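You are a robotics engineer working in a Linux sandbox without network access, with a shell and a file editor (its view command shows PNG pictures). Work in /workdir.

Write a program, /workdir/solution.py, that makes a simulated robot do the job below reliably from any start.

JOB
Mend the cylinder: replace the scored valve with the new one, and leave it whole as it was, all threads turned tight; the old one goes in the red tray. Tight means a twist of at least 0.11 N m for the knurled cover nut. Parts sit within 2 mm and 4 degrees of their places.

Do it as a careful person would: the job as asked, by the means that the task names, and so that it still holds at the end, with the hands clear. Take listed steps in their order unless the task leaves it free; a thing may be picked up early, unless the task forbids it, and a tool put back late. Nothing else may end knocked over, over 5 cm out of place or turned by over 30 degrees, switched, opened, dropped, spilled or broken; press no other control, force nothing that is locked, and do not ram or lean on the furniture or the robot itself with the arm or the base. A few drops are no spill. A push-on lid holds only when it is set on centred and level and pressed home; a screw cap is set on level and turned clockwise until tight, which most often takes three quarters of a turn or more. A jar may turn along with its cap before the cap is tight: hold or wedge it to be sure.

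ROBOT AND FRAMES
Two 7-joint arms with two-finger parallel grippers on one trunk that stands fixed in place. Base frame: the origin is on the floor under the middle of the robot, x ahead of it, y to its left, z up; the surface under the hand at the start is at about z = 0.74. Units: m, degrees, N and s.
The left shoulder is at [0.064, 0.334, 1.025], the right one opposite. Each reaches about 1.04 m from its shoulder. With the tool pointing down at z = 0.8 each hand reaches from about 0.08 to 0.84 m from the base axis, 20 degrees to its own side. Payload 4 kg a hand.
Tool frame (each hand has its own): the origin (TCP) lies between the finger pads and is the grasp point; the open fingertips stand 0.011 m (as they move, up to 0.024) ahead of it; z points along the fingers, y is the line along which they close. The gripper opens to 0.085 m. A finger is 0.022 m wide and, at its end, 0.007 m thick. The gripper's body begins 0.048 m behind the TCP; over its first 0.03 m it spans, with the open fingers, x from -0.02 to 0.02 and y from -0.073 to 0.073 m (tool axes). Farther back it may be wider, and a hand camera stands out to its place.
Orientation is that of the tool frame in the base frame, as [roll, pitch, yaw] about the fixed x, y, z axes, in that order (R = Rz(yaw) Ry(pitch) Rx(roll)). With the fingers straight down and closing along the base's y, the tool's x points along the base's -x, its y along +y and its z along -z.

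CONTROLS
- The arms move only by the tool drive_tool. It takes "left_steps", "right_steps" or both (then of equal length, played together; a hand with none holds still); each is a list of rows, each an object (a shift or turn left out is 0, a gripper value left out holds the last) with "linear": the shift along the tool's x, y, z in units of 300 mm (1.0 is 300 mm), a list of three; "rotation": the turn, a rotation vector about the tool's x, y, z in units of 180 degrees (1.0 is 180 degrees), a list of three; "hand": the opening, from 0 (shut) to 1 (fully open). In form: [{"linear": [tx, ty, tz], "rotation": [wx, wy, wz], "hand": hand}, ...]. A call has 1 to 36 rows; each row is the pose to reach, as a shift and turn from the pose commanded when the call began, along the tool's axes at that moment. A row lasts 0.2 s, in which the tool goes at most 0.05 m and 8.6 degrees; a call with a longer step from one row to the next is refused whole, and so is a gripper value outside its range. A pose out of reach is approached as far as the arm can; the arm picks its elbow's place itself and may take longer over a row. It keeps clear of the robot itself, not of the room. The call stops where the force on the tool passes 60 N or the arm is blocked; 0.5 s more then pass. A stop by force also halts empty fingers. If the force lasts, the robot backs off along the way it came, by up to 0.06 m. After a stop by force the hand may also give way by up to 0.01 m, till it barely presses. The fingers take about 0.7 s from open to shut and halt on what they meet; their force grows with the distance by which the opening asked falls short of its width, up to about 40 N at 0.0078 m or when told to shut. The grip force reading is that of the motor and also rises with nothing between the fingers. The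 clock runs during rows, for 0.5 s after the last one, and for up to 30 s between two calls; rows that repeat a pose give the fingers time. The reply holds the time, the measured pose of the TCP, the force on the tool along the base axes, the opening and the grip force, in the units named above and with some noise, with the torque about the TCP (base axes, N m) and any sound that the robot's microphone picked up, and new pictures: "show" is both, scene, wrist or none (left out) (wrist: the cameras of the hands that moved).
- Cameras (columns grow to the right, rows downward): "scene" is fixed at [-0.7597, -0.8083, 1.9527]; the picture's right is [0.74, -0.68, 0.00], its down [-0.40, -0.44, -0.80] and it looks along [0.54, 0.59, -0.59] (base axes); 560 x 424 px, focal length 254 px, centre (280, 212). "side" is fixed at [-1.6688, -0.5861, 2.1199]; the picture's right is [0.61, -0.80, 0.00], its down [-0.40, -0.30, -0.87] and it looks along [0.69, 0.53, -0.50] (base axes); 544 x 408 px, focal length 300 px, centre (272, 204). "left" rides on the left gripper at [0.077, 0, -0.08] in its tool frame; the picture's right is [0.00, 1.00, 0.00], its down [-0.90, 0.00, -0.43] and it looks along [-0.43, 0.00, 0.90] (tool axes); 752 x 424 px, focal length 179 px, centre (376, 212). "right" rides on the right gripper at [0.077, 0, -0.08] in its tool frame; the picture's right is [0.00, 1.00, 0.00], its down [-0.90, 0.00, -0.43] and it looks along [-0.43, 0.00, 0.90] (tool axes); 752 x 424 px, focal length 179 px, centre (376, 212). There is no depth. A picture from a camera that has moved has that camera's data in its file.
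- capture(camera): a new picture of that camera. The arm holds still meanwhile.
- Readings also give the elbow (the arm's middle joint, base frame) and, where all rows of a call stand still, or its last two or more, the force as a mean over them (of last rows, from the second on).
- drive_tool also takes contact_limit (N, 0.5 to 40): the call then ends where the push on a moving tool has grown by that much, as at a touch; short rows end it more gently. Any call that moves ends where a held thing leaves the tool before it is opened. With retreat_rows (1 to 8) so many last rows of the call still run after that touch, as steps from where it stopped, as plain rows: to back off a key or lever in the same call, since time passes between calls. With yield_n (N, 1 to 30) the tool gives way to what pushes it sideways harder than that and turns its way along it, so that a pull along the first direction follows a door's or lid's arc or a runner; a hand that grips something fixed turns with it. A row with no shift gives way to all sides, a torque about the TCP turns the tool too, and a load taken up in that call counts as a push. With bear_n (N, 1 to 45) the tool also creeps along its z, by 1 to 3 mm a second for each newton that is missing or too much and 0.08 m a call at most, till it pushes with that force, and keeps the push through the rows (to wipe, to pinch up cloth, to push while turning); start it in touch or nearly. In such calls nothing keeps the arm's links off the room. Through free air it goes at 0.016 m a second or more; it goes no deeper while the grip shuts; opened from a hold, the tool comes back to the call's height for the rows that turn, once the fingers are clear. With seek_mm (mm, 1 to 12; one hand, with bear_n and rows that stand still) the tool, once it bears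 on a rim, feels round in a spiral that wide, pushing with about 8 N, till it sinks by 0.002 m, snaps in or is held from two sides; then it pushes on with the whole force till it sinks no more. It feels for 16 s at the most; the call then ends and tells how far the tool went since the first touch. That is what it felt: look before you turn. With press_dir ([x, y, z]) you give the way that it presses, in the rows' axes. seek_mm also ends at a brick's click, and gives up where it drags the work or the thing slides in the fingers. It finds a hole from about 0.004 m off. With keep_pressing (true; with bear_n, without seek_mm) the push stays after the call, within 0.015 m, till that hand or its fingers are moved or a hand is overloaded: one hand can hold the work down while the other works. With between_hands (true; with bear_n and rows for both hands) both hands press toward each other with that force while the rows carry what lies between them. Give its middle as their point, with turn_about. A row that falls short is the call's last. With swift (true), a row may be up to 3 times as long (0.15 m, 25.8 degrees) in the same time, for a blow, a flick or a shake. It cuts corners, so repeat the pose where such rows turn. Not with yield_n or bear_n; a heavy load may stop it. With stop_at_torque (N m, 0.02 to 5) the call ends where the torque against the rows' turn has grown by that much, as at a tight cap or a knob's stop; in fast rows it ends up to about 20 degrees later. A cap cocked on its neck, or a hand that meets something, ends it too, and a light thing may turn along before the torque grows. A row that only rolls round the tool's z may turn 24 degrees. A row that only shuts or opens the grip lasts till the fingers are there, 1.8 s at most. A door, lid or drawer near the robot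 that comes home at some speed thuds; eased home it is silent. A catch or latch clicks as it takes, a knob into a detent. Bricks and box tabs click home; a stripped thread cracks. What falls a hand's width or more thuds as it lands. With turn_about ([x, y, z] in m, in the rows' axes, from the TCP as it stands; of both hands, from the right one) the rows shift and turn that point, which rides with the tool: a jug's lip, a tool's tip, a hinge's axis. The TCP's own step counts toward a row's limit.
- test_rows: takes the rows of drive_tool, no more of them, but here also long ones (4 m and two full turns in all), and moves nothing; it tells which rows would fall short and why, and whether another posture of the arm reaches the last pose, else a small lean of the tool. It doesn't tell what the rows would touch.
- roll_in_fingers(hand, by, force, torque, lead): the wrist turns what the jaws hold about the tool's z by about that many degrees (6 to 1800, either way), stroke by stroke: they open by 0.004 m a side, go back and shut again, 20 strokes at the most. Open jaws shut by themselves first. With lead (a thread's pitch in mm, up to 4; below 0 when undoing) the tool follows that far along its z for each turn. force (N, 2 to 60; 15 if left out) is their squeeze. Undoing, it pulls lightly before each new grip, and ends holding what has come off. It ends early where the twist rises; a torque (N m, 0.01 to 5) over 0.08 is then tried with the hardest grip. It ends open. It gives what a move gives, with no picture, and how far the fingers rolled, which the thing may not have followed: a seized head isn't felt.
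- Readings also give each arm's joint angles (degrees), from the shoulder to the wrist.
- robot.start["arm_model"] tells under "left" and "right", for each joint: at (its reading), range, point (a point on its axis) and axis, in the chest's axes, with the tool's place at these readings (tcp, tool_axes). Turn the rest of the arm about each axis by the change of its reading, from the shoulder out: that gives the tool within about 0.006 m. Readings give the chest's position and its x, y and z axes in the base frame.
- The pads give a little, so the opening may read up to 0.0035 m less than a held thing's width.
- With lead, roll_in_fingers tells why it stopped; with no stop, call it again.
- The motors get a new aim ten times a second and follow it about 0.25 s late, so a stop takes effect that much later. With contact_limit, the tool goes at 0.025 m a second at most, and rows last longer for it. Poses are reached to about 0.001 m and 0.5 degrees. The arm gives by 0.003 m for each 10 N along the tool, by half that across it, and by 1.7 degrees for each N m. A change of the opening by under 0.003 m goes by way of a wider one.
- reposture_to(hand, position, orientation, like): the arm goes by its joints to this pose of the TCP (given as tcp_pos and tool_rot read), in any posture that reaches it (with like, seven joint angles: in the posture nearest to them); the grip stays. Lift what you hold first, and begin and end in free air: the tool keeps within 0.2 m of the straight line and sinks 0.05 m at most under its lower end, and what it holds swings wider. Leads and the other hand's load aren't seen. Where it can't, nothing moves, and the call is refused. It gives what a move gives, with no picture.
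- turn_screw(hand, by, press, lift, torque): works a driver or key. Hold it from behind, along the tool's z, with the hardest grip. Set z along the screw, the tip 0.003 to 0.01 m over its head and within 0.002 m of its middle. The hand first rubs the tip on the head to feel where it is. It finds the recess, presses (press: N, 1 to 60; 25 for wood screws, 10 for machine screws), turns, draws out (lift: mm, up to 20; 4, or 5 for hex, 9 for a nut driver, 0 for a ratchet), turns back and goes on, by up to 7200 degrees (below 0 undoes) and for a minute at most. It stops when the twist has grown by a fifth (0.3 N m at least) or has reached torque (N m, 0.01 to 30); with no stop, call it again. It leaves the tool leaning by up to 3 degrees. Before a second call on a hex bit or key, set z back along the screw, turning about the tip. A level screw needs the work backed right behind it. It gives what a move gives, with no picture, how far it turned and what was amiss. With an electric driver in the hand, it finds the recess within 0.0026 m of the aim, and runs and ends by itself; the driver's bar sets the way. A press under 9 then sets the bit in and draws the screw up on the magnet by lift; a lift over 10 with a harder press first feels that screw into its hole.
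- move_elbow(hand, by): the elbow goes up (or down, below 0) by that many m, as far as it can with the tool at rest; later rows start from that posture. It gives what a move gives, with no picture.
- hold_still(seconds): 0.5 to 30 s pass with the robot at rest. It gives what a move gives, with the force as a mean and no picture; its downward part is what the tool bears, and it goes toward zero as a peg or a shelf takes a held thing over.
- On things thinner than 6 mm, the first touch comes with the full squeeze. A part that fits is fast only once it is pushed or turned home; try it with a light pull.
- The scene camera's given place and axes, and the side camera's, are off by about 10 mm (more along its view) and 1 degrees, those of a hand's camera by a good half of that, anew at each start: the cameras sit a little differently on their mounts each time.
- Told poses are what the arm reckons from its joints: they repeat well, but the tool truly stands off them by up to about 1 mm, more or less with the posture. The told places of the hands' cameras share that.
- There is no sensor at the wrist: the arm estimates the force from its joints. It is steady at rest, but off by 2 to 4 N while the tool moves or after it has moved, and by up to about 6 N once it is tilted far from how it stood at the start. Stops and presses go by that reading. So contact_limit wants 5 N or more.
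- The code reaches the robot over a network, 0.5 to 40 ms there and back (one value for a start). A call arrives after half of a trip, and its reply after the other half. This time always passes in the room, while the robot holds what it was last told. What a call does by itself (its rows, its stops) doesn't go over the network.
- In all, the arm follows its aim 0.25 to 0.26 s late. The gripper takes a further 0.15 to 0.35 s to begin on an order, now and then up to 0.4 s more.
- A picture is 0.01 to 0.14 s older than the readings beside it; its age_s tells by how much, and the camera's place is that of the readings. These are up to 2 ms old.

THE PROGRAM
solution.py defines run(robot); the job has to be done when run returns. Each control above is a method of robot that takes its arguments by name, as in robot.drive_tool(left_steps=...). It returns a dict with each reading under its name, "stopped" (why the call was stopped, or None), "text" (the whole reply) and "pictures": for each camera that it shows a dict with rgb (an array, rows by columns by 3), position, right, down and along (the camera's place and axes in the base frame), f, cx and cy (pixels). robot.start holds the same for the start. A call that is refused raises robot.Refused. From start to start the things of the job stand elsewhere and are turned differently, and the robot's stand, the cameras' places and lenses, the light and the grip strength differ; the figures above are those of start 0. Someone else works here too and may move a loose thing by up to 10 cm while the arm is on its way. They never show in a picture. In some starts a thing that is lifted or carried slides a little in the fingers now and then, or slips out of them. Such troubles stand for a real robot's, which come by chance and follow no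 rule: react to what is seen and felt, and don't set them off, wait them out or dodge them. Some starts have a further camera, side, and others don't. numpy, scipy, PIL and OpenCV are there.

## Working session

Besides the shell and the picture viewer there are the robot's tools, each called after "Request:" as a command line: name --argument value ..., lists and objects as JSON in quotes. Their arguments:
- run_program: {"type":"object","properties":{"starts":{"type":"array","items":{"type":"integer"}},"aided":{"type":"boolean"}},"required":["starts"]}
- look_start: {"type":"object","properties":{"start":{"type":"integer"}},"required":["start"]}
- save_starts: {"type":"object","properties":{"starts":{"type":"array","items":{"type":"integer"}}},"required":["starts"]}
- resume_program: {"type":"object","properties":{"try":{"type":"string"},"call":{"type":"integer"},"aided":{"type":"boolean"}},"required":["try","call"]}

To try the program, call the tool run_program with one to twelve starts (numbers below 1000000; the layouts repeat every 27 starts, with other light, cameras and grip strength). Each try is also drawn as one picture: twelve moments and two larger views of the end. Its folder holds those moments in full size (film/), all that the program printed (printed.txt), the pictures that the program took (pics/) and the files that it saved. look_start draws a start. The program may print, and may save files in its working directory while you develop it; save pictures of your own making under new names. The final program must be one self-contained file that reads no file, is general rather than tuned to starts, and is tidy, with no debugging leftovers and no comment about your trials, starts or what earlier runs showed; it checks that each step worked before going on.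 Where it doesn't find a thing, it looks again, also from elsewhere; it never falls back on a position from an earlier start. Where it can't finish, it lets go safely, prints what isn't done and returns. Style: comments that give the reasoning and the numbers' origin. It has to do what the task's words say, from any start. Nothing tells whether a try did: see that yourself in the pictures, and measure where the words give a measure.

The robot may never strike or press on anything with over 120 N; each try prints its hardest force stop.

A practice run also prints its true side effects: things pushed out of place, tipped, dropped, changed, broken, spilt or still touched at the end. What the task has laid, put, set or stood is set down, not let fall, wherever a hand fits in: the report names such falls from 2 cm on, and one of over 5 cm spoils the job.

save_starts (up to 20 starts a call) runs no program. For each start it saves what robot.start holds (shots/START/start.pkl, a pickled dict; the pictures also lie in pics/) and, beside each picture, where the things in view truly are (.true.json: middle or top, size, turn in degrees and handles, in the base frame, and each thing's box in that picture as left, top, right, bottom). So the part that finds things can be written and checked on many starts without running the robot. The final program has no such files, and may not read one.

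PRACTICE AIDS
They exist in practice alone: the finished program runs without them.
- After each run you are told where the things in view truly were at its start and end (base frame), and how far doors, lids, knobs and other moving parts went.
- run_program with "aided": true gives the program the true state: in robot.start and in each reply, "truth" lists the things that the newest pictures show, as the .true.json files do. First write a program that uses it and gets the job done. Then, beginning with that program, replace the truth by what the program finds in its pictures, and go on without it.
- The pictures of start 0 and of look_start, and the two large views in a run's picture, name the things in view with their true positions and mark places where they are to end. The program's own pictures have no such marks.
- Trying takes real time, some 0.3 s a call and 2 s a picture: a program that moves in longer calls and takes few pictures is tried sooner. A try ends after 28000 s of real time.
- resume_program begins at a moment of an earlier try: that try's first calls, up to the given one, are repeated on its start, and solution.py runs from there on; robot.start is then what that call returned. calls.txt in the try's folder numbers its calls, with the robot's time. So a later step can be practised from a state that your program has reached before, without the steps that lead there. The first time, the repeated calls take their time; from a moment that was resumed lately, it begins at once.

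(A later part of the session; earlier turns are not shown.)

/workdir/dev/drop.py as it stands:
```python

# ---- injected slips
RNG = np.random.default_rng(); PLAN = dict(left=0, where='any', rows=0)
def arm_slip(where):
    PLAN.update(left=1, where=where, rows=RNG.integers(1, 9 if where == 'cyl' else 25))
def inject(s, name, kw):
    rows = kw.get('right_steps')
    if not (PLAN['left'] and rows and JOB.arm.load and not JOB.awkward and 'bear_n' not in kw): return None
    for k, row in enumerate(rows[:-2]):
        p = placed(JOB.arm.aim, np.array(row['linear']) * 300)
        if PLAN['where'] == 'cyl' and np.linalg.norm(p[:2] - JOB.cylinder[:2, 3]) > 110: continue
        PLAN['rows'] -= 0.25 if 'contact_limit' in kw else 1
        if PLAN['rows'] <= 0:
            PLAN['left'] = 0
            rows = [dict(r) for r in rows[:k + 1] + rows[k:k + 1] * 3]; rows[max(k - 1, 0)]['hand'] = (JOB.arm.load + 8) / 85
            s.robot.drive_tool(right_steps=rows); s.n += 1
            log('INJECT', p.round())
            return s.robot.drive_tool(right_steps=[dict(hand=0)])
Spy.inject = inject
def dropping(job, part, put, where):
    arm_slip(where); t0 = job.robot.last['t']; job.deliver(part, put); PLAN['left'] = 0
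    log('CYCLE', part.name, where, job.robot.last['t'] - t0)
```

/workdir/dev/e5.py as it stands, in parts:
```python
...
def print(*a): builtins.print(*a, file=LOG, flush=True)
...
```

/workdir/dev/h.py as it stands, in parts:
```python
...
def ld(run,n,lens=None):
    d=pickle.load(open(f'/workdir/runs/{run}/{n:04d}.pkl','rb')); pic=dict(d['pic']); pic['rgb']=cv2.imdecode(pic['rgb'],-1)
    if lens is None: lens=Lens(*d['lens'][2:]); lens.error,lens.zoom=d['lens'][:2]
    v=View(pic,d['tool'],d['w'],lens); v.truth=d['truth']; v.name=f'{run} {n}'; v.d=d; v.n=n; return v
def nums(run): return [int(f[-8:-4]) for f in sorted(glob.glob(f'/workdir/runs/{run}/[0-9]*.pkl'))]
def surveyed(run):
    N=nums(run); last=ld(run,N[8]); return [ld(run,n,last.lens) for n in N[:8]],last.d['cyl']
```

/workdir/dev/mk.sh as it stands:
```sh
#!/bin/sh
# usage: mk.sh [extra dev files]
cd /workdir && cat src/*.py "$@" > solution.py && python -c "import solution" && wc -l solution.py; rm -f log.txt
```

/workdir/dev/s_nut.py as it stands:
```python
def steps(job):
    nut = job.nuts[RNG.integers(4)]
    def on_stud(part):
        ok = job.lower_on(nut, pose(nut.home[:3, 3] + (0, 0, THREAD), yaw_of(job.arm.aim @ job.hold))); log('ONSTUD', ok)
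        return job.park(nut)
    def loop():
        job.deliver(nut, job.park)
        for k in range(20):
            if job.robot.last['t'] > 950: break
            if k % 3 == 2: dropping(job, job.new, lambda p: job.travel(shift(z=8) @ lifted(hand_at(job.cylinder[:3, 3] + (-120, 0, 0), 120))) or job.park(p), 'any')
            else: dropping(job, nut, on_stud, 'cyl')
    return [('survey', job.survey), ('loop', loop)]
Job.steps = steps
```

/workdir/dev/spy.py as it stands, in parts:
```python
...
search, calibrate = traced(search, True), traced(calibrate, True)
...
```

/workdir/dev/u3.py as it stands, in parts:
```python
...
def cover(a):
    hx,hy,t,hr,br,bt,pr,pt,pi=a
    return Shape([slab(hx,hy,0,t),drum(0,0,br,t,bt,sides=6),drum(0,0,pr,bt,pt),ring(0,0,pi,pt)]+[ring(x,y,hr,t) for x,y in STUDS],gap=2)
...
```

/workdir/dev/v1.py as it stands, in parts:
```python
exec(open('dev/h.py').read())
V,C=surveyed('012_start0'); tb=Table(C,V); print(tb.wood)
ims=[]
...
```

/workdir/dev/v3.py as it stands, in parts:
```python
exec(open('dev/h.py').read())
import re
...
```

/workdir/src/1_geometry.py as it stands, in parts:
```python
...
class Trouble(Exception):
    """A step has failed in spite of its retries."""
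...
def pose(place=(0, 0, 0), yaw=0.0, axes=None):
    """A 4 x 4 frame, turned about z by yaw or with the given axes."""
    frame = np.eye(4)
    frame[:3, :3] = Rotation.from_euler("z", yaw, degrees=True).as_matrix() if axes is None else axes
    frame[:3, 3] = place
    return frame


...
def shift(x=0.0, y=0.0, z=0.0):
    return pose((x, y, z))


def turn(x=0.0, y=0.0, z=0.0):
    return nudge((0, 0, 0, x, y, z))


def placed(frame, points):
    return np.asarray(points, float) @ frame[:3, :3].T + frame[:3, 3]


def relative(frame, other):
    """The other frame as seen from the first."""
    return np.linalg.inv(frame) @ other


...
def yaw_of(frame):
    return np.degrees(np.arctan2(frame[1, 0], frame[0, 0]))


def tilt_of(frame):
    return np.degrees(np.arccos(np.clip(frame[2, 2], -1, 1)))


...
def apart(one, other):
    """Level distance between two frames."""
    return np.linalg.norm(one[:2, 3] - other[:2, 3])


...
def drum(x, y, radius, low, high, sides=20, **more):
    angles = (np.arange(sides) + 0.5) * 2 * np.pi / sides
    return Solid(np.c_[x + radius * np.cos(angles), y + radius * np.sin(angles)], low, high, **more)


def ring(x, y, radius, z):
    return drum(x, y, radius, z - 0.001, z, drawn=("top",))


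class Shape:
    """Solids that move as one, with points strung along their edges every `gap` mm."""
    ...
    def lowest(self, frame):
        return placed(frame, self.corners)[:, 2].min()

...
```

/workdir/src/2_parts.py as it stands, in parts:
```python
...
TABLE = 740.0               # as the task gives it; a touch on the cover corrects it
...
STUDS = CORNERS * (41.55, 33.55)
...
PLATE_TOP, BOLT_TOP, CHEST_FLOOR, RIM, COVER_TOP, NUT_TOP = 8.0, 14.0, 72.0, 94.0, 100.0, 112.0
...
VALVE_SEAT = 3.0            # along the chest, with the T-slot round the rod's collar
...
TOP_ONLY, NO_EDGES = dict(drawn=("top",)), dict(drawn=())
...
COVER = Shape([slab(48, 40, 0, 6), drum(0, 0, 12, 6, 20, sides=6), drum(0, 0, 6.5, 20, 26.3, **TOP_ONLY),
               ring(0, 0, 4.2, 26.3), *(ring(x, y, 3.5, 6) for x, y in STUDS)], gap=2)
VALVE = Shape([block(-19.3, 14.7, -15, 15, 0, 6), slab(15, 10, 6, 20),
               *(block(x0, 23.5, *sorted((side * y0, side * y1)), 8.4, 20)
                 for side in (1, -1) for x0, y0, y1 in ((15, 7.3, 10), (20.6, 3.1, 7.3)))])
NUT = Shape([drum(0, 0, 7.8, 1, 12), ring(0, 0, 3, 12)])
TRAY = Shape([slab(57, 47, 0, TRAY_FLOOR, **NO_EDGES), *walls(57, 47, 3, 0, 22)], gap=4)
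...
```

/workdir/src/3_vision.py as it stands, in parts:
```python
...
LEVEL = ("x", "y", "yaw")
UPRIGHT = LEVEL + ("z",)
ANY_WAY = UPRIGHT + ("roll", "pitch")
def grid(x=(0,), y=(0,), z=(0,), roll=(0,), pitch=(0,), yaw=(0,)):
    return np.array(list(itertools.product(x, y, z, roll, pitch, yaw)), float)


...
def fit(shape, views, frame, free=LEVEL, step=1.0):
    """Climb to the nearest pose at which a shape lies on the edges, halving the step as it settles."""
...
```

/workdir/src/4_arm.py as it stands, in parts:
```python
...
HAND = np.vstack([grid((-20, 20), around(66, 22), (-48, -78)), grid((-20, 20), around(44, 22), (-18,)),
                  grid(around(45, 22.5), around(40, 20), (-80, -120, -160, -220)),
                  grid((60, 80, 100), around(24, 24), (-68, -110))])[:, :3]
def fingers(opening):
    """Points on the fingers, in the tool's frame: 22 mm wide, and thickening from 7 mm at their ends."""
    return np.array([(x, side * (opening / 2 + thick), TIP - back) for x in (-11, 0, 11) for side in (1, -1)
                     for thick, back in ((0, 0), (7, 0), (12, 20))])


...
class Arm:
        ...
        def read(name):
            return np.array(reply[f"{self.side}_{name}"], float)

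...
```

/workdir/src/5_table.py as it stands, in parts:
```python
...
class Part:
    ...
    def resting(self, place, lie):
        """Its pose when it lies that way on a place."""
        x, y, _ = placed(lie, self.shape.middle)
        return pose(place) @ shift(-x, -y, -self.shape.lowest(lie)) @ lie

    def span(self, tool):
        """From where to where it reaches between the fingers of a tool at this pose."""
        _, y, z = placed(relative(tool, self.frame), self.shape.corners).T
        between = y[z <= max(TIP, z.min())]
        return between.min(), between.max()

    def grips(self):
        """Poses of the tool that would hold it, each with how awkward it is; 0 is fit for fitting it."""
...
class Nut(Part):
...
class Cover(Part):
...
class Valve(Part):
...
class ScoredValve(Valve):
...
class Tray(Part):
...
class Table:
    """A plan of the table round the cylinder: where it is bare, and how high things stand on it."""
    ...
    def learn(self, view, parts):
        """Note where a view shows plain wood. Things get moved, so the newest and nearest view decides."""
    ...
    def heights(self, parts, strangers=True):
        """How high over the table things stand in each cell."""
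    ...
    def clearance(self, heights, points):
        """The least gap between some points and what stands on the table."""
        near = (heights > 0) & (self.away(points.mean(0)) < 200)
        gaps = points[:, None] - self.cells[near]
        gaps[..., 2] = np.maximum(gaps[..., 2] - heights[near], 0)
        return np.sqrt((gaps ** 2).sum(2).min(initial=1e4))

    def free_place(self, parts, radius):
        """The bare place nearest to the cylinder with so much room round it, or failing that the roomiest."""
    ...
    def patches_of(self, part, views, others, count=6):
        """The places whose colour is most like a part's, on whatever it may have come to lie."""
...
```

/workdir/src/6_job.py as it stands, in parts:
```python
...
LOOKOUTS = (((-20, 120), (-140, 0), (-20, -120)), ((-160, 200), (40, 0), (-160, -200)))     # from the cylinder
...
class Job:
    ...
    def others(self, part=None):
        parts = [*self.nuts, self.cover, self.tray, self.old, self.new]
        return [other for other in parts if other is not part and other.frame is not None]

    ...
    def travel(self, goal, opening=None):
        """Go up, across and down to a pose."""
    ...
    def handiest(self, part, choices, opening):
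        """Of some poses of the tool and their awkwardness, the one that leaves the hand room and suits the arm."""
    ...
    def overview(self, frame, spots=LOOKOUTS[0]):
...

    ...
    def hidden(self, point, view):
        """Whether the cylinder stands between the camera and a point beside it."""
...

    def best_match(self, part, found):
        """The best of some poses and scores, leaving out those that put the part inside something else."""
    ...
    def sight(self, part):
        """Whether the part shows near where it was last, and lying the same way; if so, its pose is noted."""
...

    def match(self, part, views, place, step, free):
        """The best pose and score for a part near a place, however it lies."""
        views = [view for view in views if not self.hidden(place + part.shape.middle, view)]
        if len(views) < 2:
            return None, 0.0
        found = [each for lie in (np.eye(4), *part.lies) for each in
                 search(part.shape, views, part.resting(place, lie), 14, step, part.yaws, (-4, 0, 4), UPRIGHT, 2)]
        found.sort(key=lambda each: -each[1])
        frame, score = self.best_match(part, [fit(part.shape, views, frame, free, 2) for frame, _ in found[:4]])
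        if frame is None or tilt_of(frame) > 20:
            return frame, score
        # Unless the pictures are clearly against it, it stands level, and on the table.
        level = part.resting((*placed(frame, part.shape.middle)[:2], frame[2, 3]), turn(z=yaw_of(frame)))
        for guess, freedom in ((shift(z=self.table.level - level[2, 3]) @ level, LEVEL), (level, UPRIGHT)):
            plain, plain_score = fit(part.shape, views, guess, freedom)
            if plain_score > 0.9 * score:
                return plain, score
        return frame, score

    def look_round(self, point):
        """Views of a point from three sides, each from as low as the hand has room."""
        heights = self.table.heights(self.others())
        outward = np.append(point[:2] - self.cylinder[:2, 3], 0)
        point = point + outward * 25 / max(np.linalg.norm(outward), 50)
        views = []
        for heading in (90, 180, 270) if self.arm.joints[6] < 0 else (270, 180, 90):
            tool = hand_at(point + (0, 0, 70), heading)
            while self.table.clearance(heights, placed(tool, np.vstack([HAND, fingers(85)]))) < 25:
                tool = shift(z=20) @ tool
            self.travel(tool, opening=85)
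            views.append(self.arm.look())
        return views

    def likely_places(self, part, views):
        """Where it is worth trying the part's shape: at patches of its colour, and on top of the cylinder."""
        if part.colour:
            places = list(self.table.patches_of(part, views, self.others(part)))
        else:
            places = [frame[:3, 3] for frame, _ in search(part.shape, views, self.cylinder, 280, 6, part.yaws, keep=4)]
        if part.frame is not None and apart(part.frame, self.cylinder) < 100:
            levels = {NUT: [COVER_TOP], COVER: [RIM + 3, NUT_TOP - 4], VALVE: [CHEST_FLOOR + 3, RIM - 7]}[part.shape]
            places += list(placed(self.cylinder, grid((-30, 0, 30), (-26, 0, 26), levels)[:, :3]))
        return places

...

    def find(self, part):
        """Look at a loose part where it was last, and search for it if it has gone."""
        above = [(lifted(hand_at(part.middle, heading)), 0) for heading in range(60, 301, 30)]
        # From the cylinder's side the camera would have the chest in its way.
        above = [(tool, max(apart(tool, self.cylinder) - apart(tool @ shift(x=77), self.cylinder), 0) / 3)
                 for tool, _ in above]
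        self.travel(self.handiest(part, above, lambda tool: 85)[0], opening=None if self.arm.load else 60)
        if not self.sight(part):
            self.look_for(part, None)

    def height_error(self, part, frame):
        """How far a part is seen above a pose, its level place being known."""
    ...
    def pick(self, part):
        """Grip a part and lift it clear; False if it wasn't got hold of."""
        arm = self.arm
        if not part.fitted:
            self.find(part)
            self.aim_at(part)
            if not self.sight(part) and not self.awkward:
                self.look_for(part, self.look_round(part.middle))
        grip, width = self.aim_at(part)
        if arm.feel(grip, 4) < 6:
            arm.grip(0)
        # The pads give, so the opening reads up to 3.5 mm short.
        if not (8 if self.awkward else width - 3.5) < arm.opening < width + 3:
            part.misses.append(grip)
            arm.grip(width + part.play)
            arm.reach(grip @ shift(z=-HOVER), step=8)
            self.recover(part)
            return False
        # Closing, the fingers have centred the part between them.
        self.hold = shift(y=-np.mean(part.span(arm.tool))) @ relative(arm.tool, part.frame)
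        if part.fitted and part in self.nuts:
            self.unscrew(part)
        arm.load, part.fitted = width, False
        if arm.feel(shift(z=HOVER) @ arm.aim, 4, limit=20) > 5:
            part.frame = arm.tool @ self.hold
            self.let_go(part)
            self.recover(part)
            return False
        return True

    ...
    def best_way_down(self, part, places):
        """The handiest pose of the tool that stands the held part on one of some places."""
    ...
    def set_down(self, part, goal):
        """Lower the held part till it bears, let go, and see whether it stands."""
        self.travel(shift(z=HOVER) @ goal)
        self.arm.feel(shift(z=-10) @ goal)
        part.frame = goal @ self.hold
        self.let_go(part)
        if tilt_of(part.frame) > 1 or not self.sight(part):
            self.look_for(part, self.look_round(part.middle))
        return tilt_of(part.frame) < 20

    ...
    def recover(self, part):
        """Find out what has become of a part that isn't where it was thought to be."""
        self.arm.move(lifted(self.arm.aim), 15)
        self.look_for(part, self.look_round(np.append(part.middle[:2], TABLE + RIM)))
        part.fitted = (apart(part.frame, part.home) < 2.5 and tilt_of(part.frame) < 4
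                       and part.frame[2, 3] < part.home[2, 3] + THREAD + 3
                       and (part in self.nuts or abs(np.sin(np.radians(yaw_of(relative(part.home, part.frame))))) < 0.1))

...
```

```bash
cd /workdir && cat >> dev/h.py <<'E'
class FakeArm: joints=np.zeros(7); load=None
def job_at(run,n):
    V,C=surveyed(run); d=ld(run,n).d; j=Job.__new__(Job); j.arm=FakeArm(); j.cylinder=C
    j.nuts=[Nut(f'nut {i+1}') for i in range(4)]; j.cover,j.tray,j.old,j.new=Cover('the cover'),Tray('the red tray'),ScoredValve('the scored valve'),Valve('the new valve')
    for p in [*j.nuts,j.cover,j.tray,j.old,j.new]: p.frame,p.fitted=d['parts'].get(p.name,(None,False))
    for nut, stud in zip(j.nuts, STUDS): nut.home = C @ shift(*stud, COVER_TOP)
    j.cover.home = C @ shift(z=RIM); j.old.home = j.new.home = C @ shift(VALVE_SEAT, 0, CHEST_FLOOR)
    j.table=Table(C,V); j.V=V; j.hold=d['hold']; j.awkward=0
    for v in V: j.table.learn(v,j.others())
    return j
def f(a): return 'None' if a is None else f'<{a[0,3]:.1f} {a[1,3]:.1f} {a[2,3]:.1f} y{yaw_of(a):.1f} t{tilt_of(a):.1f}>'
E
cat > dev/v4.py <<'E'
exec(open('dev/h.py').read())
for run in ('012_start0','012_start2','012_start5'):
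    j=job_at(run,nums(run)[10]); j.new.frame=None
    for p in (j.tray,j.new):
        t0=time.time(); R=[j.match(p,j.V[:3],pl,3.5,UPRIGHT) for pl in j.likely_places(p,j.V)]
        print(p.name,[(f(a),round(float(b),2)) for a,b in R],round(time.time()-t0,1)); p.frame=max(R,key=lambda e:e[1])[0]
nut=j.nuts[0]; C=j.cylinder
for p,T,fitd in ((nut,nut.home,1),(j.cover,j.cover.home,1),(j.old,j.old.home,1),(j.new,j.new.frame,0),(nut,C@shift(0,50,8),0),(nut,C@shift(0,-48,8),0),(nut,C@shift(-66,0,8),0),(nut,nut.resting((400,-350,740),turn(y=90)),0),(nut,nut.resting(placed(C,(0,-48,8)),turn(x=90)),0),(j.new,j.new.resting((400,-550,740),turn(x=108)),0),(j.new,j.new.resting((400,-550,740),turn(x=180)),0)):
    p.frame,p.fitted=T,fitd; t0=time.time()
    g,a=j.handiest(p,list(p.grips()),lambda t:np.ptp(p.span(t))+p.play); j.hold=relative(g,p.frame); j.arm.load=np.ptp(p.span(g))
    d=j.best_way_down(p,[j.table.free_place(j.others(p),67)]); H=j.table.heights(j.others(p))
    print(p.name,f(T),f(g),a,np.round(p.span(g),1),'gap',round(j.table.clearance(H,placed(g,HAND))),round(j.table.clearance(H,placed(g,fingers(30)))),'down',f(d),f(d@j.hold),placed(d,fingers(15))[:,2].min().round(1),round(time.time()-t0,1))
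E
python dev/v4.py
```

```text
the red tray [('<521.9 -607.3 740.2 y-0.0 t0.0>', 0.53)] 0.2
the new valve [('<557.1 -317.3 740.2 y-165.5 t0.0>', 0.4), ('<231.1 -136.7 780.7 y-170.4 t108.0>', 0.14), ('<467.1 -167.6 761.1 y-0.7 t108.0>', 0.21), ('<400.8 -154.5 744.9 y88.3 t108.0>', 0.14), ('<384.3 -173.9 751.7 y86.8 t108.0>', 0.12), ('<462.1 -92.3 768.6 y90.7 t108.0>', 0.35)] 14.0
the red tray [('<545.8 -643.9 740.0 y-89.8 t0.0>', 0.59)] 0.2
the new valve [('<498.7 -276.9 740.0 y69.5 t0.0>', 0.43), ('None', 0.0), ('<505.6 -413.7 740.0 y-94.1 t0.0>', 0.21), ('<579.2 -509.5 893.8 y89.1 t180.0>', 0.18)] 5.9
the red tray [('<545.7 -644.9 740.5 y-90.0 t0.0>', 0.61)] 0.2
the new valve [('<348.5 -472.1 740.5 y157.9 t0.0>', 0.3), ('<487.5 -417.4 754.7 y93.6 t108.0>', 0.26), ('None', 0.0), ('<567.2 -425.5 854.6 y4.4 t108.0>', 0.13), ('<572.3 -505.2 853.8 y-176.3 t180.0>', 0.16), ('<513.5 -483.1 868.3 y179.3 t108.0>', 0.21)] 9.7
nut 1 <583.6 -512.1 840.5 y-90.0 t0.0> <583.6 -512.1 866.3 y-15.0 t180.0> 0 [-7.8  7.8] gap 30 2 down <426.1 -526.5 765.3 y-30.0 t180.0> <426.1 -526.5 739.5 y-105.0 t0.0> 741.5 0.1
the cover <550.1 -470.5 834.5 y-90.0 t0.0> <550.1 -470.5 865.8 y0.0 t180.0> 0 [-10.4  10.4] gap 32 10 down <426.1 -526.5 771.8 y-30.0 t180.0> <426.1 -526.5 740.5 y-120.0 t0.0> 748.0 0.1
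the scored valve <550.1 -473.5 812.5 y-90.0 t0.0> <550.1 -473.5 846.3 y-90.0 t180.0> 0 [-10.  10.] gap 10 1 down <426.1 -526.5 774.3 y-30.0 t180.0> <426.1 -526.5 740.5 y-30.0 t0.0> 750.5 0.1
the new valve <348.5 -472.1 740.5 y157.9 t0.0> <348.5 -472.1 774.3 y-22.1 t180.0> 0 [-10.  10.] gap 60 100 down <422.1 -514.5 774.3 y-30.0 t180.0> <422.1 -514.5 740.5 y150.0 t0.0> 750.5 0.1
nut 1 <600.1 -470.5 748.5 y-90.0 t0.0> <614.2 -470.5 776.6 y-180.0 t160.0> 38 [-7.7  7.7] gap 8 6 down <419.0 -538.8 767.6 y60.0 t160.0> <426.1 -526.5 739.5 y150.0 t0.0> 741.5 4.1
nut 1 <502.1 -470.6 748.5 y-90.0 t0.0> <482.4 -470.6 776.3 y0.0 t145.0> 53 [-7.7  7.7] gap 22 4 down <416.2 -543.6 767.3 y60.0 t145.0> <426.1 -526.5 739.5 y-30.0 t0.0> 741.5 3.3
nut 1 <550.0 -404.5 748.5 y-90.0 t0.0> <550.0 -390.4 776.6 y90.0 t160.0> 38 [-7.7  7.7] gap 12 6 down <419.0 -538.8 767.6 y-120.0 t160.0> <426.1 -526.5 739.5 y60.0 t0.0> 741.5 2.2
nut 1 <394.0 -350.0 747.7 y0.0 t90.0> <408.1 -350.0 768.1 y0.0 t160.0> 10 [-7.7  7.7] gap 40 76 down <417.9 -540.7 762.5 y60.0 t130.0> <425.0 -528.3 742.2 y60.0 t20.0> 738.7 0.1
nut 1 <502.1 -464.6 756.2 y0.0 t90.0> <487.9 -471.1 776.6 y180.0 t160.0> 88 [-5.5  5.5] gap 10 4 down <431.8 -529.3 772.3 y-30.0 t180.0> <423.1 -531.7 748.2 y150.0 t90.0> 748.5 0.4
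the new valve <400.0 -540.5 756.1 y0.0 t108.0> <402.1 -558.1 768.1 y-90.0 t160.0> 10 [-21.4  21.4] gap 51 68 down <414.5 -523.4 770.4 y60.0 t130.0> <419.0 -519.9 749.7 y150.0 t38.0> 746.7 0.1
the new valve <400.0 -550.0 760.0 y0.0 t180.0> <400.0 -550.0 765.8 y0.0 t180.0> 30 [-15.  15.] gap 13 83 down <416.0 -525.0 768.6 y60.0 t130.0> <418.2 -521.2 764.8 y60.0 t130.0> 744.8 0.1
```

```bash
cd /workdir && python - <<'E'
p='/workdir/src/2_parts.py'; s=open(p).read()
s=s.replace("NUT = Shape([drum(0, 0, 7.8, 1, 12), ring(0, 0, 3, 12)])","NUT = Shape([drum(0, 0, 7, 0, 1, **NO_EDGES), drum(0, 0, 7.8, 1, 12), ring(0, 0, 3, 12)])")
open(p,'w').write(s)
p='/workdir/src/6_job.py'; s=open(p).read()
def swap(a,b,new):
    global s
    s=s[:s.index(a)]+new+s[s.index(b):]
swap('    def match(','    def look_round(','''    def match(self, part, views, place, fallen, close):
        """The best pose and score for a part near a place; one that has fallen may lie any way."""
        views = [view for view in views if not self.hidden(place + part.shape.middle, view)]
        if len(views) < 2:
            return None, 0.0
        if not fallen:
            return self.best_match(part, search(part.shape, views, pose(place), 14, 2, part.yaws))
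        found = [each for lie in (np.eye(4), *part.lies) for each in search(
            part.shape, views, part.resting(place, lie), 14, 2 if close else 3.5, part.yaws, (-4, 0, 4), UPRIGHT, 2)]
        if not close:
            return self.best_match(part, found)
        found.sort(key=lambda each: -each[1])
        frame, score = self.best_match(part, [fit(part.shape, views, frame, ANY_WAY, 2) for frame, _ in found[:5]])
        if frame is not None and tilt_of(frame) < 20:
            # Unless the pictures are clearly against it, it stands level, and on the table.
            level = part.resting((*placed(frame, part.shape.middle)[:2], frame[2, 3]), turn(z=yaw_of(frame)))
            for guess, free in ((shift(z=self.table.level - level[2, 3]) @ level, LEVEL), (level, UPRIGHT)):
                plain, plain_score = fit(part.shape, views, guess, free)
                if plain_score > 0.9 * score:
                    return plain, score
        return frame, score

''')
swap('    def likely_places(','    def find(','''    def likely_places(self, part, views, fallen):
        """Where it is worth trying the part's shape: at patches of its colour, and on top of the cylinder."""
        if part.colour:
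            places = list(self.table.patches_of(part, views, self.others(part)))
        else:
            places = [frame[:3, 3] for frame, _ in search(part.shape, views, self.cylinder, 280, 6, part.yaws, keep=4)]
        if fallen and apart(part.frame, self.cylinder) < 100:
            levels = {NUT: [COVER_TOP], COVER: [RIM + 3, NUT_TOP - 4], VALVE: [CHEST_FLOOR + 3, RIM - 7]}[part.shape]
            places += list(placed(self.cylinder, grid((-30, 0, 30), (-26, 0, 26), levels)[:, :3]))
        return places

    def look_for(self, part, views=None, fallen=False):
        """Search some views for a part, then the whole table from two sets of places, and check from close by."""
        checked = []
        for spots in ((None,) if views else ()) + LOOKOUTS:
            views = self.overview(self.cylinder, spots) if spots else views
            found = [self.match(part, views[:3], place, fallen, close=False)
                     for place in self.likely_places(part, views, fallen)]
            for guess, score in sorted(found, key=lambda each: -each[1])[:4]:
                if score < part.seen / 2 or any(apart(guess, other) < 8 for other in checked):
                    continue
                checked.append(guess)
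                middle = placed(guess, part.shape.middle)
                place = np.append(middle[:2], part.shape.lowest(guess))
                frame, score = self.match(part, self.look_round(middle), place, fallen, close=True)
                if score > part.seen:
                    part.frame = frame
                    return
        raise Trouble(f"{part.name} isn't to be found")

''')
s=s.replace("self.look_for(part, None)","self.look_for(part)")
s=s.replace('''        if tilt_of(part.frame) > 1 or not self.sight(part):
            self.look_for(part, self.look_round(part.middle))
''','''        if tilt_of(part.frame) > 1 or not self.sight(part):
            self.recover(part)
''')
s=s.replace("self.look_for(part, self.look_round(np.append(part.middle[:2], TABLE + RIM)))","self.look_for(part, self.look_round(np.append(part.middle[:2], TABLE + RIM)), fallen=True)")
s=s.replace('''            if not self.sight(part) and not self.awkward:
                self.look_for(part, self.look_round(part.middle))
''','''            if not self.sight(part) and not self.awkward:
                self.look_for(part)
''')
s=s.replace("< arm.opening < width + 3:","< arm.opening < width + 5:")
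s=s.replace("            self.travel(tool, opening=85)\n","            self.travel(tool, opening=None if self.arm.load else 85)\n")
s=s.replace('''        if not self.sight(part):
            self.look_for(part)

    def height''','''        if not self.sight(part):
            self.look_for(part, fallen=tilt_of(part.frame) > 1 or part.frame[2, 3] > self.table.level + 6)

    def height''')
open(p,'w').write(s)
E
sed -i 's/j.match(p,j.V\[:3\],pl,3.5,UPRIGHT) for pl in j.likely_places(p,j.V)/j.match(p,j.V[:3],pl,False,False) for pl in j.likely_places(p,j.V,False)/' dev/v4.py; python dev/v4.py | head -6; dev/mk.sh dev/spy.py dev/drop.py dev/s_nut.py
```

```text
the red tray [('<521.9 -607.4 740.2 y0.2 t0.0>', 0.53)] 0.3
the new valve [('<557.2 -317.4 740.2 y-165.4 t0.0>', 0.4), ('<252.4 -139.4 740.2 y92.9 t0.0>', 0.07), ('<466.5 -170.5 740.2 y89.7 t0.0>', 0.15), ('<423.2 -170.5 740.2 y90.7 t0.0>', 0.09), ('<370.9 -138.5 740.2 y-152.0 t0.0>', 0.07), ('<471.0 -54.9 740.2 y-90.0 t0.0>', 0.27)] 2.0
the red tray [('<545.7 -643.9 740.0 y-89.8 t0.0>', 0.58)] 0.3
the new valve [('<498.9 -276.9 740.0 y69.8 t0.0>', 0.43), ('None', 0.0), ('<507.0 -413.0 748.0 y-88.9 t0.0>', 0.18), ('<574.5 -504.5 852.0 y-172.9 t0.0>', 0.12)] 0.9
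the red tray [('<545.7 -644.9 740.5 y-90.1 t0.0>', 0.61)] 0.3
the new valve [('<348.6 -472.0 740.5 y158.4 t0.0>', 0.29), ('<513.3 -409.8 754.5 y-4.3 t0.0>', 0.14), ('None', 0.0), ('<541.9 -436.4 840.5 y-0.8 t0.0>', 0.08), ('<581.3 -500.2 840.5 y87.8 t0.0>', 0.14), ('<519.9 -500.5 840.5 y94.2 t0.0>', 0.11)] 1.5
1282 solution.py
```

Request:
run_program --starts '[0,9,12,13,14,15,17,18]' --aided true

```text
start 0: the program ran to its end; ended at 1739 s after 212 calls; force stops 0; side effects: none; picture: runs/013_start0/film.png
truly, at the start (base frame, m): new valve middle [0.555, -0.319, 0.75], turned -166.0 degrees; steam chest cover middle [0.55, -0.47, 0.847], turned -90.0 degrees; knurled cover nut middle [0.517, -0.428, 0.846], turned -90.0 degrees; knurled cover nut middle [0.584, -0.428, 0.846], turned -90.0 degrees; knurled cover nut middle [0.517, -0.511, 0.846], turned -90.0 degrees; knurled cover nut middle [0.584, -0.511, 0.846], turned -90.0 degrees; worn tray top [0.521, -0.608, 0.744], turned 180.0 degrees; red tray middle [0.521, -0.608, 0.751], turned 180.0 degrees; ashpan middle [0.531, -0.104, 0.766], turned -90.0 degrees
truly, at the end (base frame, m): new valve middle [0.555, -0.319, 0.75], turned -166.0 degrees; steam chest cover middle [0.55, -0.47, 0.847], turned -90.0 degrees; knurled cover nut middle [0.517, -0.428, 0.846], turned -90.0 degrees; knurled cover nut middle [0.584, -0.428, 0.846], turned -90.0 degrees; knurled cover nut middle [0.517, -0.511, 0.852], turned 165.0 degrees; knurled cover nut middle [0.584, -0.511, 0.846], turned -90.0 degrees; worn tray top [0.521, -0.608, 0.744], turned 180.0 degrees; red tray middle [0.521, -0.608, 0.751], turned 180.0 degrees; firebar middle [0.474, 0.3, 0.761], turned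 -90.0 degrees; firebar middle [0.496, 0.3, 0.761], turned -90.0 degrees; firebar middle [0.518, 0.3, 0.761], turned -90.0 degrees; firebar middle [0.54, 0.3, 0.761], turned -90.0 degrees; steam chest leaflet middle [0.824, -0.522, 0.873], turned -105.0 degrees; firebar middle [0.562, 0.3, 0.761], turned -90.0 degrees; firebar rest middle [0.551, 0.3, 0.752], turned -90.0 degrees; damper middle [0.661, 0.172, 0.754], turned -90.0 degrees
Nut 3 has slipped from the fingers.
Nut 3 has slipped from the fingers.
Nut 3 has slipped from the fingers.
Stopped: nut 3 doesn't come off its stud. Not done: loop.

start 9: the program ran to its end; ended at 464 s after 173 calls; force stops 0; side effects: none; picture: runs/013_start9/film.png
truly, at the start (base frame, m): new valve middle [0.39, -0.331, 0.75], turned 42.0 degrees; steam chest cover middle [0.55, -0.47, 0.847], turned -90.0 degrees; knurled cover nut middle [0.516, -0.428, 0.846], turned -90.0 degrees; knurled cover nut middle [0.583, -0.429, 0.846], turned -90.0 degrees; knurled cover nut middle [0.517, -0.511, 0.846], turned -90.0 degrees; knurled cover nut middle [0.584, -0.512, 0.846], turned -90.0 degrees; worn tray top [0.545, -0.645, 0.744], turned -90.0 degrees; red tray middle [0.545, -0.645, 0.751], turned -90.0 degrees; ashpan middle [0.531, -0.104, 0.766], turned -90.0 degrees
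truly, at the end (base frame, m): new valve middle [0.39, -0.331, 0.75], turned 42.0 degrees; steam chest cover middle [0.55, -0.47, 0.847], turned -90.0 degrees; knurled cover nut middle [0.516, -0.428, 0.846], turned -90.0 degrees; knurled cover nut middle [0.583, -0.429, 0.846], turned -90.0 degrees; knurled cover nut middle [0.517, -0.511, 0.846], turned -90.0 degrees; knurled cover nut middle [0.541, -0.487, 0.848], turned 82.0 degrees; worn tray top [0.545, -0.645, 0.744], turned -90.0 degrees; red tray middle [0.545, -0.645, 0.751], turned -90.0 degrees; steam chest leaflet middle [0.863, -0.392, 0.873], turned -91.0 degrees; firebar middle [0.474, 0.3, 0.761], turned -90.0 degrees; firebar middle [0.496, 0.3, 0.761], turned -90.0 degrees; firebar middle [0.518, 0.3, 0.761], turned -90.0 degrees; firebar middle [0.54, 0.3, 0.761], turned -90.0 degrees; firebar middle [0.562, 0.3, 0.761], turned -90.0 degrees; firebar rest middle [0.551, 0.3, 0.752], turned -90.0 degrees; ashpan middle [0.531, -0.104, 0.766], turned -90.0 degrees
Nut 1 has slipped from the fingers.
Stopped: the hand ended 340 mm from where it was sent. Not done: loop.
Traceback (most recent call last):
  File "solution.py", line 1245, in run
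    try: _run(Spy(robot))
         ~~~~^^^^^^^^^^^^
  File "solution.py", line 1173, in run
    job.stand_clear()
    ~~~~~~~~~~~~~~~^^
  File "solution.py", line 1221, in g
    r = f(*a, **kw)
  File "solution.py", line 1159, in stand_clear
    self.arm.reach(lifted(self.arm.tool, OVERVIEW))
    ~~~~~~~~~~~~~~^^^^^^^^^^^^^^^^^^^^^^^^^^^^^^^^^
  File "solution.py", line 474, in reach
    raise Trouble(f"the hand ended {miss:.0f} mm from where it was sent")
<run_path>.Trouble: the hand ended 167 mm from where it was sent

start 12: the program ran to its end; ended at 368 s after 103 calls; force stops 0; side effects: none; picture: runs/013_start12/film.png
truly, at the start (base frame, m): new valve middle [0.513, -0.274, 0.75], turned 142.0 degrees; steam chest cover middle [0.55, -0.47, 0.847], turned -90.0 degrees; knurled cover nut middle [0.517, -0.428, 0.846], turned -90.0 degrees; knurled cover nut middle [0.584, -0.428, 0.846], turned -90.0 degrees; knurled cover nut middle [0.517, -0.511, 0.846], turned -90.0 degrees; knurled cover nut middle [0.584, -0.511, 0.846], turned -90.0 degrees; worn tray top [0.545, -0.645, 0.744], turned -90.0 degrees; red tray middle [0.545, -0.645, 0.751], turned -90.0 degrees; steam chest leaflet middle [0.81, -0.486, 0.873], turned -86.0 degrees; ashpan middle [0.531, -0.104, 0.766], turned -90.0 degrees
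truly, at the end (base frame, m): new valve middle [0.513, -0.274, 0.75], turned 142.0 degrees; steam chest cover middle [0.55, -0.47, 0.847], turned -90.0 degrees; knurled cover nut middle [0.517, -0.428, 0.846], turned -90.0 degrees; knurled cover nut middle [0.584, -0.428, 0.846], turned -90.0 degrees; knurled cover nut middle [0.517, -0.511, 0.846], turned -90.0 degrees; knurled cover nut middle [0.458, -0.518, 0.746], turned -72.0 degrees; worn tray top [0.545, -0.645, 0.744], turned -90.0 degrees; firebar middle [0.474, 0.3, 0.761], turned -90.0 degrees; red tray middle [0.545, -0.645, 0.751], turned -90.0 degrees; firebar middle [0.496, 0.3, 0.761], turned -90.0 degrees; firebar middle [0.518, 0.3, 0.761], turned -90.0 degrees; firebar middle [0.54, 0.3, 0.761], turned -90.0 degrees; firebar middle [0.562, 0.3, 0.761], turned -90.0 degrees; firebar rest middle [0.551, 0.3, 0.752], turned -90.0 degrees; damper middle [0.661, 0.172, 0.754], turned -90.0 degrees
Nut 1 has slipped from the fingers.
Stopped: the hand ended 37 mm from where it was sent. Not done: loop.
Traceback (most recent call last):
  File "solution.py", line 1245, in run
    try: _run(Spy(robot))
         ~~~~^^^^^^^^^^^^
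  File "solution.py", line 1173, in run
    job.stand_clear()
    ~~~~~~~~~~~~~~~^^
  File "solution.py", line 1221, in g
    r = f(*a, **kw)
  File "solution.py", line 1159, in stand_clear
    self.arm.reach(lifted(self.arm.tool, OVERVIEW))
    ~~~~~~~~~~~~~~^^^^^^^^^^^^^^^^^^^^^^^^^^^^^^^^^
  File "solution.py", line 474, in reach
    raise Trouble(f"the hand ended {miss:.0f} mm from where it was sent")
<run_path>.Trouble: the hand ended 18 mm from where it was sent

start 13: the program ran to its end; ended at 807 s after 213 calls; force stops 0; side effects: none; picture: runs/013_start13/film.png
truly, at the start (base frame, m): new valve middle [0.419, -0.428, 0.75], turned -7.0 degrees; steam chest cover middle [0.55, -0.47, 0.847], turned -90.0 degrees; knurled cover nut middle [0.516, -0.428, 0.846], turned -90.0 degrees; knurled cover nut middle [0.583, -0.429, 0.846], turned -90.0 degrees; knurled cover nut middle [0.517, -0.511, 0.846], turned -90.0 degrees; knurled cover nut middle [0.584, -0.512, 0.846], turned -90.0 degrees; worn tray top [0.545, -0.645, 0.744], turned -90.0 degrees; ashpan middle [0.531, -0.104, 0.766], turned -90.0 degrees; steel fire arch middle [0.666, 0.078, 0.763], turned 0.0 degrees; copper fire ring middle [0.683, -0.1, 0.752], turned -90.0 degrees; damper middle [0.661, 0.171, 0.754], turned -90.0 degrees; grate leaflet middle [0.885, 0.1, 0.873], turned -90.0 degrees; firebar middle [0.54, 0.3, 0.761], turned -90.0 degrees; firebar middle [0.562, 0.3, 0.761], turned -90.0 degrees; firebar middle [0.518, 0.3, 0.761], turned -90.0 degrees; red tray middle [0.545, -0.645, 0.751], turned -90.0 degrees
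truly, at the end (base frame, m): new valve middle [0.419, -0.428, 0.75], turned -7.0 degrees; steam chest cover middle [0.55, -0.47, 0.847], turned -90.0 degrees; knurled cover nut middle [0.467, -0.472, 0.746], turned -86.0 degrees; knurled cover nut middle [0.583, -0.429, 0.846], turned -90.0 degrees; knurled cover nut middle [0.517, -0.511, 0.846], turned -90.0 degrees; knurled cover nut middle [0.584, -0.512, 0.846], turned -90.0 degrees; worn tray top [0.545, -0.645, 0.744], turned -90.0 degrees; firebar middle [0.474, 0.3, 0.761], turned -90.0 degrees; firebar middle [0.496, 0.3, 0.761], turned -90.0 degrees; red tray middle [0.545, -0.645, 0.751], turned -90.0 degrees; firebar middle [0.518, 0.3, 0.761], turned -90.0 degrees; firebar middle [0.54, 0.3, 0.761], turned -90.0 degrees; firebar middle [0.562, 0.3, 0.761], turned -90.0 degrees; firebar rest middle [0.551, 0.3, 0.752], turned -90.0 degrees; damper middle [0.661, 0.171, 0.754], turned -90.0 degrees
Nut 2 has slipped from the fingers.
Nut 2 has slipped from the fingers.
Nut 2 has slipped from the fingers.
Stopped: the hand ended 17 mm from where it was sent. Not done: loop.

start 14: the program ran to its end; ended at 879 s after 133 calls; force stops 0; side effects: none; picture: runs/013_start14/film.png
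truly, at the start (base frame, m): new valve middle [0.367, -0.32, 0.75], turned 130.0 degrees; steam chest cover middle [0.55, -0.47, 0.847], turned -90.0 degrees; knurled cover nut middle [0.516, -0.428, 0.846], turned -90.0 degrees; knurled cover nut middle [0.583, -0.429, 0.846], turned -90.0 degrees; knurled cover nut middle [0.517, -0.511, 0.846], turned -90.0 degrees; knurled cover nut middle [0.584, -0.512, 0.846], turned -90.0 degrees; worn tray top [0.545, -0.645, 0.744], turned -90.0 degrees; ashpan middle [0.531, -0.104, 0.766], turned -90.0 degrees; red tray middle [0.545, -0.645, 0.751], turned -90.0 degrees
truly, at the end (base frame, m): new valve middle [0.367, -0.32, 0.75], turned 130.0 degrees; steam chest cover middle [0.55, -0.47, 0.847], turned -90.0 degrees; knurled cover nut middle [0.516, -0.428, 0.846], turned -90.0 degrees; knurled cover nut middle [0.583, -0.429, 0.846], turned -90.0 degrees; knurled cover nut middle [0.516, -0.512, 0.852], turned -67.0 degrees; knurled cover nut middle [0.584, -0.512, 0.846], turned -90.0 degrees; worn tray top [0.545, -0.645, 0.744], turned -90.0 degrees; red tray middle [0.545, -0.645, 0.751], turned -90.0 degrees; firebar middle [0.474, 0.3, 0.761], turned -90.0 degrees; firebar middle [0.496, 0.3, 0.761], turned -90.0 degrees; firebar middle [0.518, 0.3, 0.761], turned -90.0 degrees; firebar middle [0.54, 0.3, 0.761], turned -90.0 degrees; steam chest leaflet middle [0.83, -0.503, 0.873], turned -91.0 degrees; firebar middle [0.562, 0.3, 0.761], turned -90.0 degrees; firebar rest middle [0.551, 0.3, 0.752], turned -90.0 degrees; damper middle [0.661, 0.171, 0.754], turned -90.0 degrees
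Nut 3 has slipped from the fingers.
Stopped: nut 3 doesn't come off its stud. Not done: loop.

start 15: the program ran to its end; ended at 623 s after 284 calls; force stops 1, the hardest at 93 N; side effects: none; picture: runs/013_start15/film.png
truly, at the start (base frame, m): new valve middle [0.461, -0.298, 0.75], turned -91.0 degrees; steam chest cover middle [0.55, -0.47, 0.847], turned -90.0 degrees; knurled cover nut middle [0.516, -0.428, 0.846], turned -90.0 degrees; knurled cover nut middle [0.583, -0.429, 0.846], turned -90.0 degrees; knurled cover nut middle [0.517, -0.511, 0.846], turned -90.0 degrees; knurled cover nut middle [0.584, -0.512, 0.846], turned -90.0 degrees; worn tray top [0.424, -0.528, 0.744], turned 12.0 degrees; red tray middle [0.424, -0.528, 0.751], turned 12.0 degrees; ashpan middle [0.531, -0.104, 0.766], turned -90.0 degrees
truly, at the end (base frame, m): new valve middle [0.461, -0.298, 0.75], turned -91.0 degrees; steam chest cover middle [0.55, -0.47, 0.847], turned -90.0 degrees; knurled cover nut middle [0.525, -0.407, 0.757], turned 68.0 degrees; knurled cover nut middle [0.583, -0.429, 0.846], turned -90.0 degrees; knurled cover nut middle [0.517, -0.511, 0.846], turned -90.0 degrees; knurled cover nut middle [0.584, -0.512, 0.846], turned -90.0 degrees; worn tray top [0.424, -0.528, 0.744], turned 12.0 degrees; red tray middle [0.424, -0.528, 0.751], turned 12.0 degrees; firebar middle [0.474, 0.3, 0.761], turned -90.0 degrees; firebar middle [0.496, 0.3, 0.761], turned -90.0 degrees; firebar middle [0.518, 0.3, 0.761], turned -90.0 degrees; steam chest leaflet middle [0.815, -0.477, 0.873], turned -72.0 degrees; firebar middle [0.54, 0.3, 0.761], turned -90.0 degrees; firebar middle [0.562, 0.3, 0.761], turned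 -90.0 degrees; firebar rest middle [0.551, 0.3, 0.752], turned -90.0 degrees; ashpan middle [0.531, -0.104, 0.766], turned -90.0 degrees
Nut 2 has slipped from the fingers.
Nut 2 has slipped from the fingers.
Stopped: the hand ended 69 mm from where it was sent. Not done: loop.

start 17: the program ran to its end; ended at 829 s after 417 calls; force stops 0; side effects: none; picture: runs/013_start17/film.png
truly, at the start (base frame, m): new valve middle [0.521, -0.319, 0.75], turned -20.0 degrees; steam chest cover middle [0.55, -0.47, 0.847], turned -90.0 degrees; knurled cover nut middle [0.517, -0.428, 0.846], turned -90.0 degrees; knurled cover nut middle [0.584, -0.428, 0.846], turned -90.0 degrees; knurled cover nut middle [0.517, -0.511, 0.846], turned -90.0 degrees; knurled cover nut middle [0.584, -0.511, 0.846], turned -90.0 degrees; worn tray top [0.545, -0.645, 0.744], turned -90.0 degrees; ashpan middle [0.531, -0.104, 0.766], turned -90.0 degrees; steel fire arch middle [0.666, 0.078, 0.763], turned 0.0 degrees
truly, at the end (base frame, m): new valve middle [0.521, -0.319, 0.75], turned -20.0 degrees; steam chest cover middle [0.55, -0.47, 0.847], turned -90.0 degrees; knurled cover nut middle [0.517, -0.428, 0.846], turned -90.0 degrees; knurled cover nut middle [0.584, -0.428, 0.846], turned -90.0 degrees; knurled cover nut middle [0.517, -0.511, 0.846], turned -90.0 degrees; knurled cover nut middle [0.583, -0.57, 0.747], turned -134.0 degrees; worn tray top [0.545, -0.644, 0.744], turned -90.0 degrees; steam chest leaflet middle [0.785, -0.476, 0.873], turned -86.0 degrees; red tray middle [0.545, -0.644, 0.751], turned -90.0 degrees; firebar middle [0.474, 0.3, 0.761], turned -90.0 degrees; firebar middle [0.496, 0.3, 0.761], turned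 -90.0 degrees; firebar middle [0.518, 0.3, 0.761], turned -90.0 degrees; firebar middle [0.54, 0.3, 0.761], turned -90.0 degrees; firebar middle [0.562, 0.3, 0.761], turned -90.0 degrees; firebar rest middle [0.551, 0.3, 0.752], turned -90.0 degrees; damper middle [0.661, 0.172, 0.754], turned -90.0 degrees
Nut 1 has slipped from the fingers.
Stopped: the hand ended 18 mm from where it was sent. Not done: loop.
Traceback (most recent call last):
  File "solution.py", line 1245, in run
    try: _run(Spy(robot))
         ~~~~^^^^^^^^^^^^
  File "solution.py", line 1173, in run
    job.stand_clear()
    ~~~~~~~~~~~~~~~^^
  File "solution.py", line 1221, in g
    r = f(*a, **kw)
  File "solution.py", line 1159, in stand_clear
    self.arm.reach(lifted(self.arm.tool, OVERVIEW))
    ~~~~~~~~~~~~~~^^^^^^^^^^^^^^^^^^^^^^^^^^^^^^^^^
  File "solution.py", line 474, in reach
    raise Trouble(f"the hand ended {miss:.0f} mm from where it was sent")
<run_path>.Trouble: the hand ended 10 mm from where it was sent

start 18: the program ran to its end; ended at 1227 s after 200 calls; force stops 0; side effects: none; picture: runs/013_start18/film.png
truly, at the start (base frame, m): new valve middle [0.653, -0.331, 0.75], turned -122.0 degrees; steam chest cover middle [0.6, -0.52, 0.847], turned -90.0 degrees; knurled cover nut middle [0.567, -0.478, 0.846], turned -90.0 degrees; knurled cover nut middle [0.634, -0.478, 0.846], turned -90.0 degrees; knurled cover nut middle [0.567, -0.561, 0.846], turned -90.0 degrees; knurled cover nut middle [0.634, -0.561, 0.846], turned -90.0 degrees; worn tray top [0.669, -0.652, 0.744], turned 41.0 degrees; ashpan middle [0.581, -0.154, 0.766], turned -90.0 degrees
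truly, at the end (base frame, m): new valve middle [0.653, -0.331, 0.75], turned -122.0 degrees; steam chest cover middle [0.6, -0.52, 0.847], turned -90.0 degrees; knurled cover nut middle [0.567, -0.478, 0.852], turned 54.0 degrees; knurled cover nut middle [0.634, -0.478, 0.846], turned -90.0 degrees; knurled cover nut middle [0.567, -0.561, 0.846], turned -90.0 degrees; knurled cover nut middle [0.634, -0.561, 0.846], turned -90.0 degrees; worn tray top [0.669, -0.652, 0.744], turned 41.0 degrees; red tray middle [0.669, -0.652, 0.751], turned 41.0 degrees; firebar middle [0.524, 0.25, 0.761], turned -90.0 degrees; firebar middle [0.546, 0.25, 0.761], turned -90.0 degrees; firebar middle [0.568, 0.25, 0.761], turned -90.0 degrees; firebar middle [0.59, 0.25, 0.761], turned -90.0 degrees; firebar middle [0.612, 0.25, 0.761], turned -90.0 degrees; firebar rest middle [0.601, 0.25, 0.752], turned -90.0 degrees; steam chest leaflet middle [0.911, -0.601, 0.873], turned -87.0 degrees; ashpan middle [0.581, -0.154, 0.766], turned -90.0 degrees
Nut 2 has slipped from the fingers.
Nut 2 has slipped from the fingers.
Stopped: nut 2 doesn't come off its stud. Not done: loop.
```

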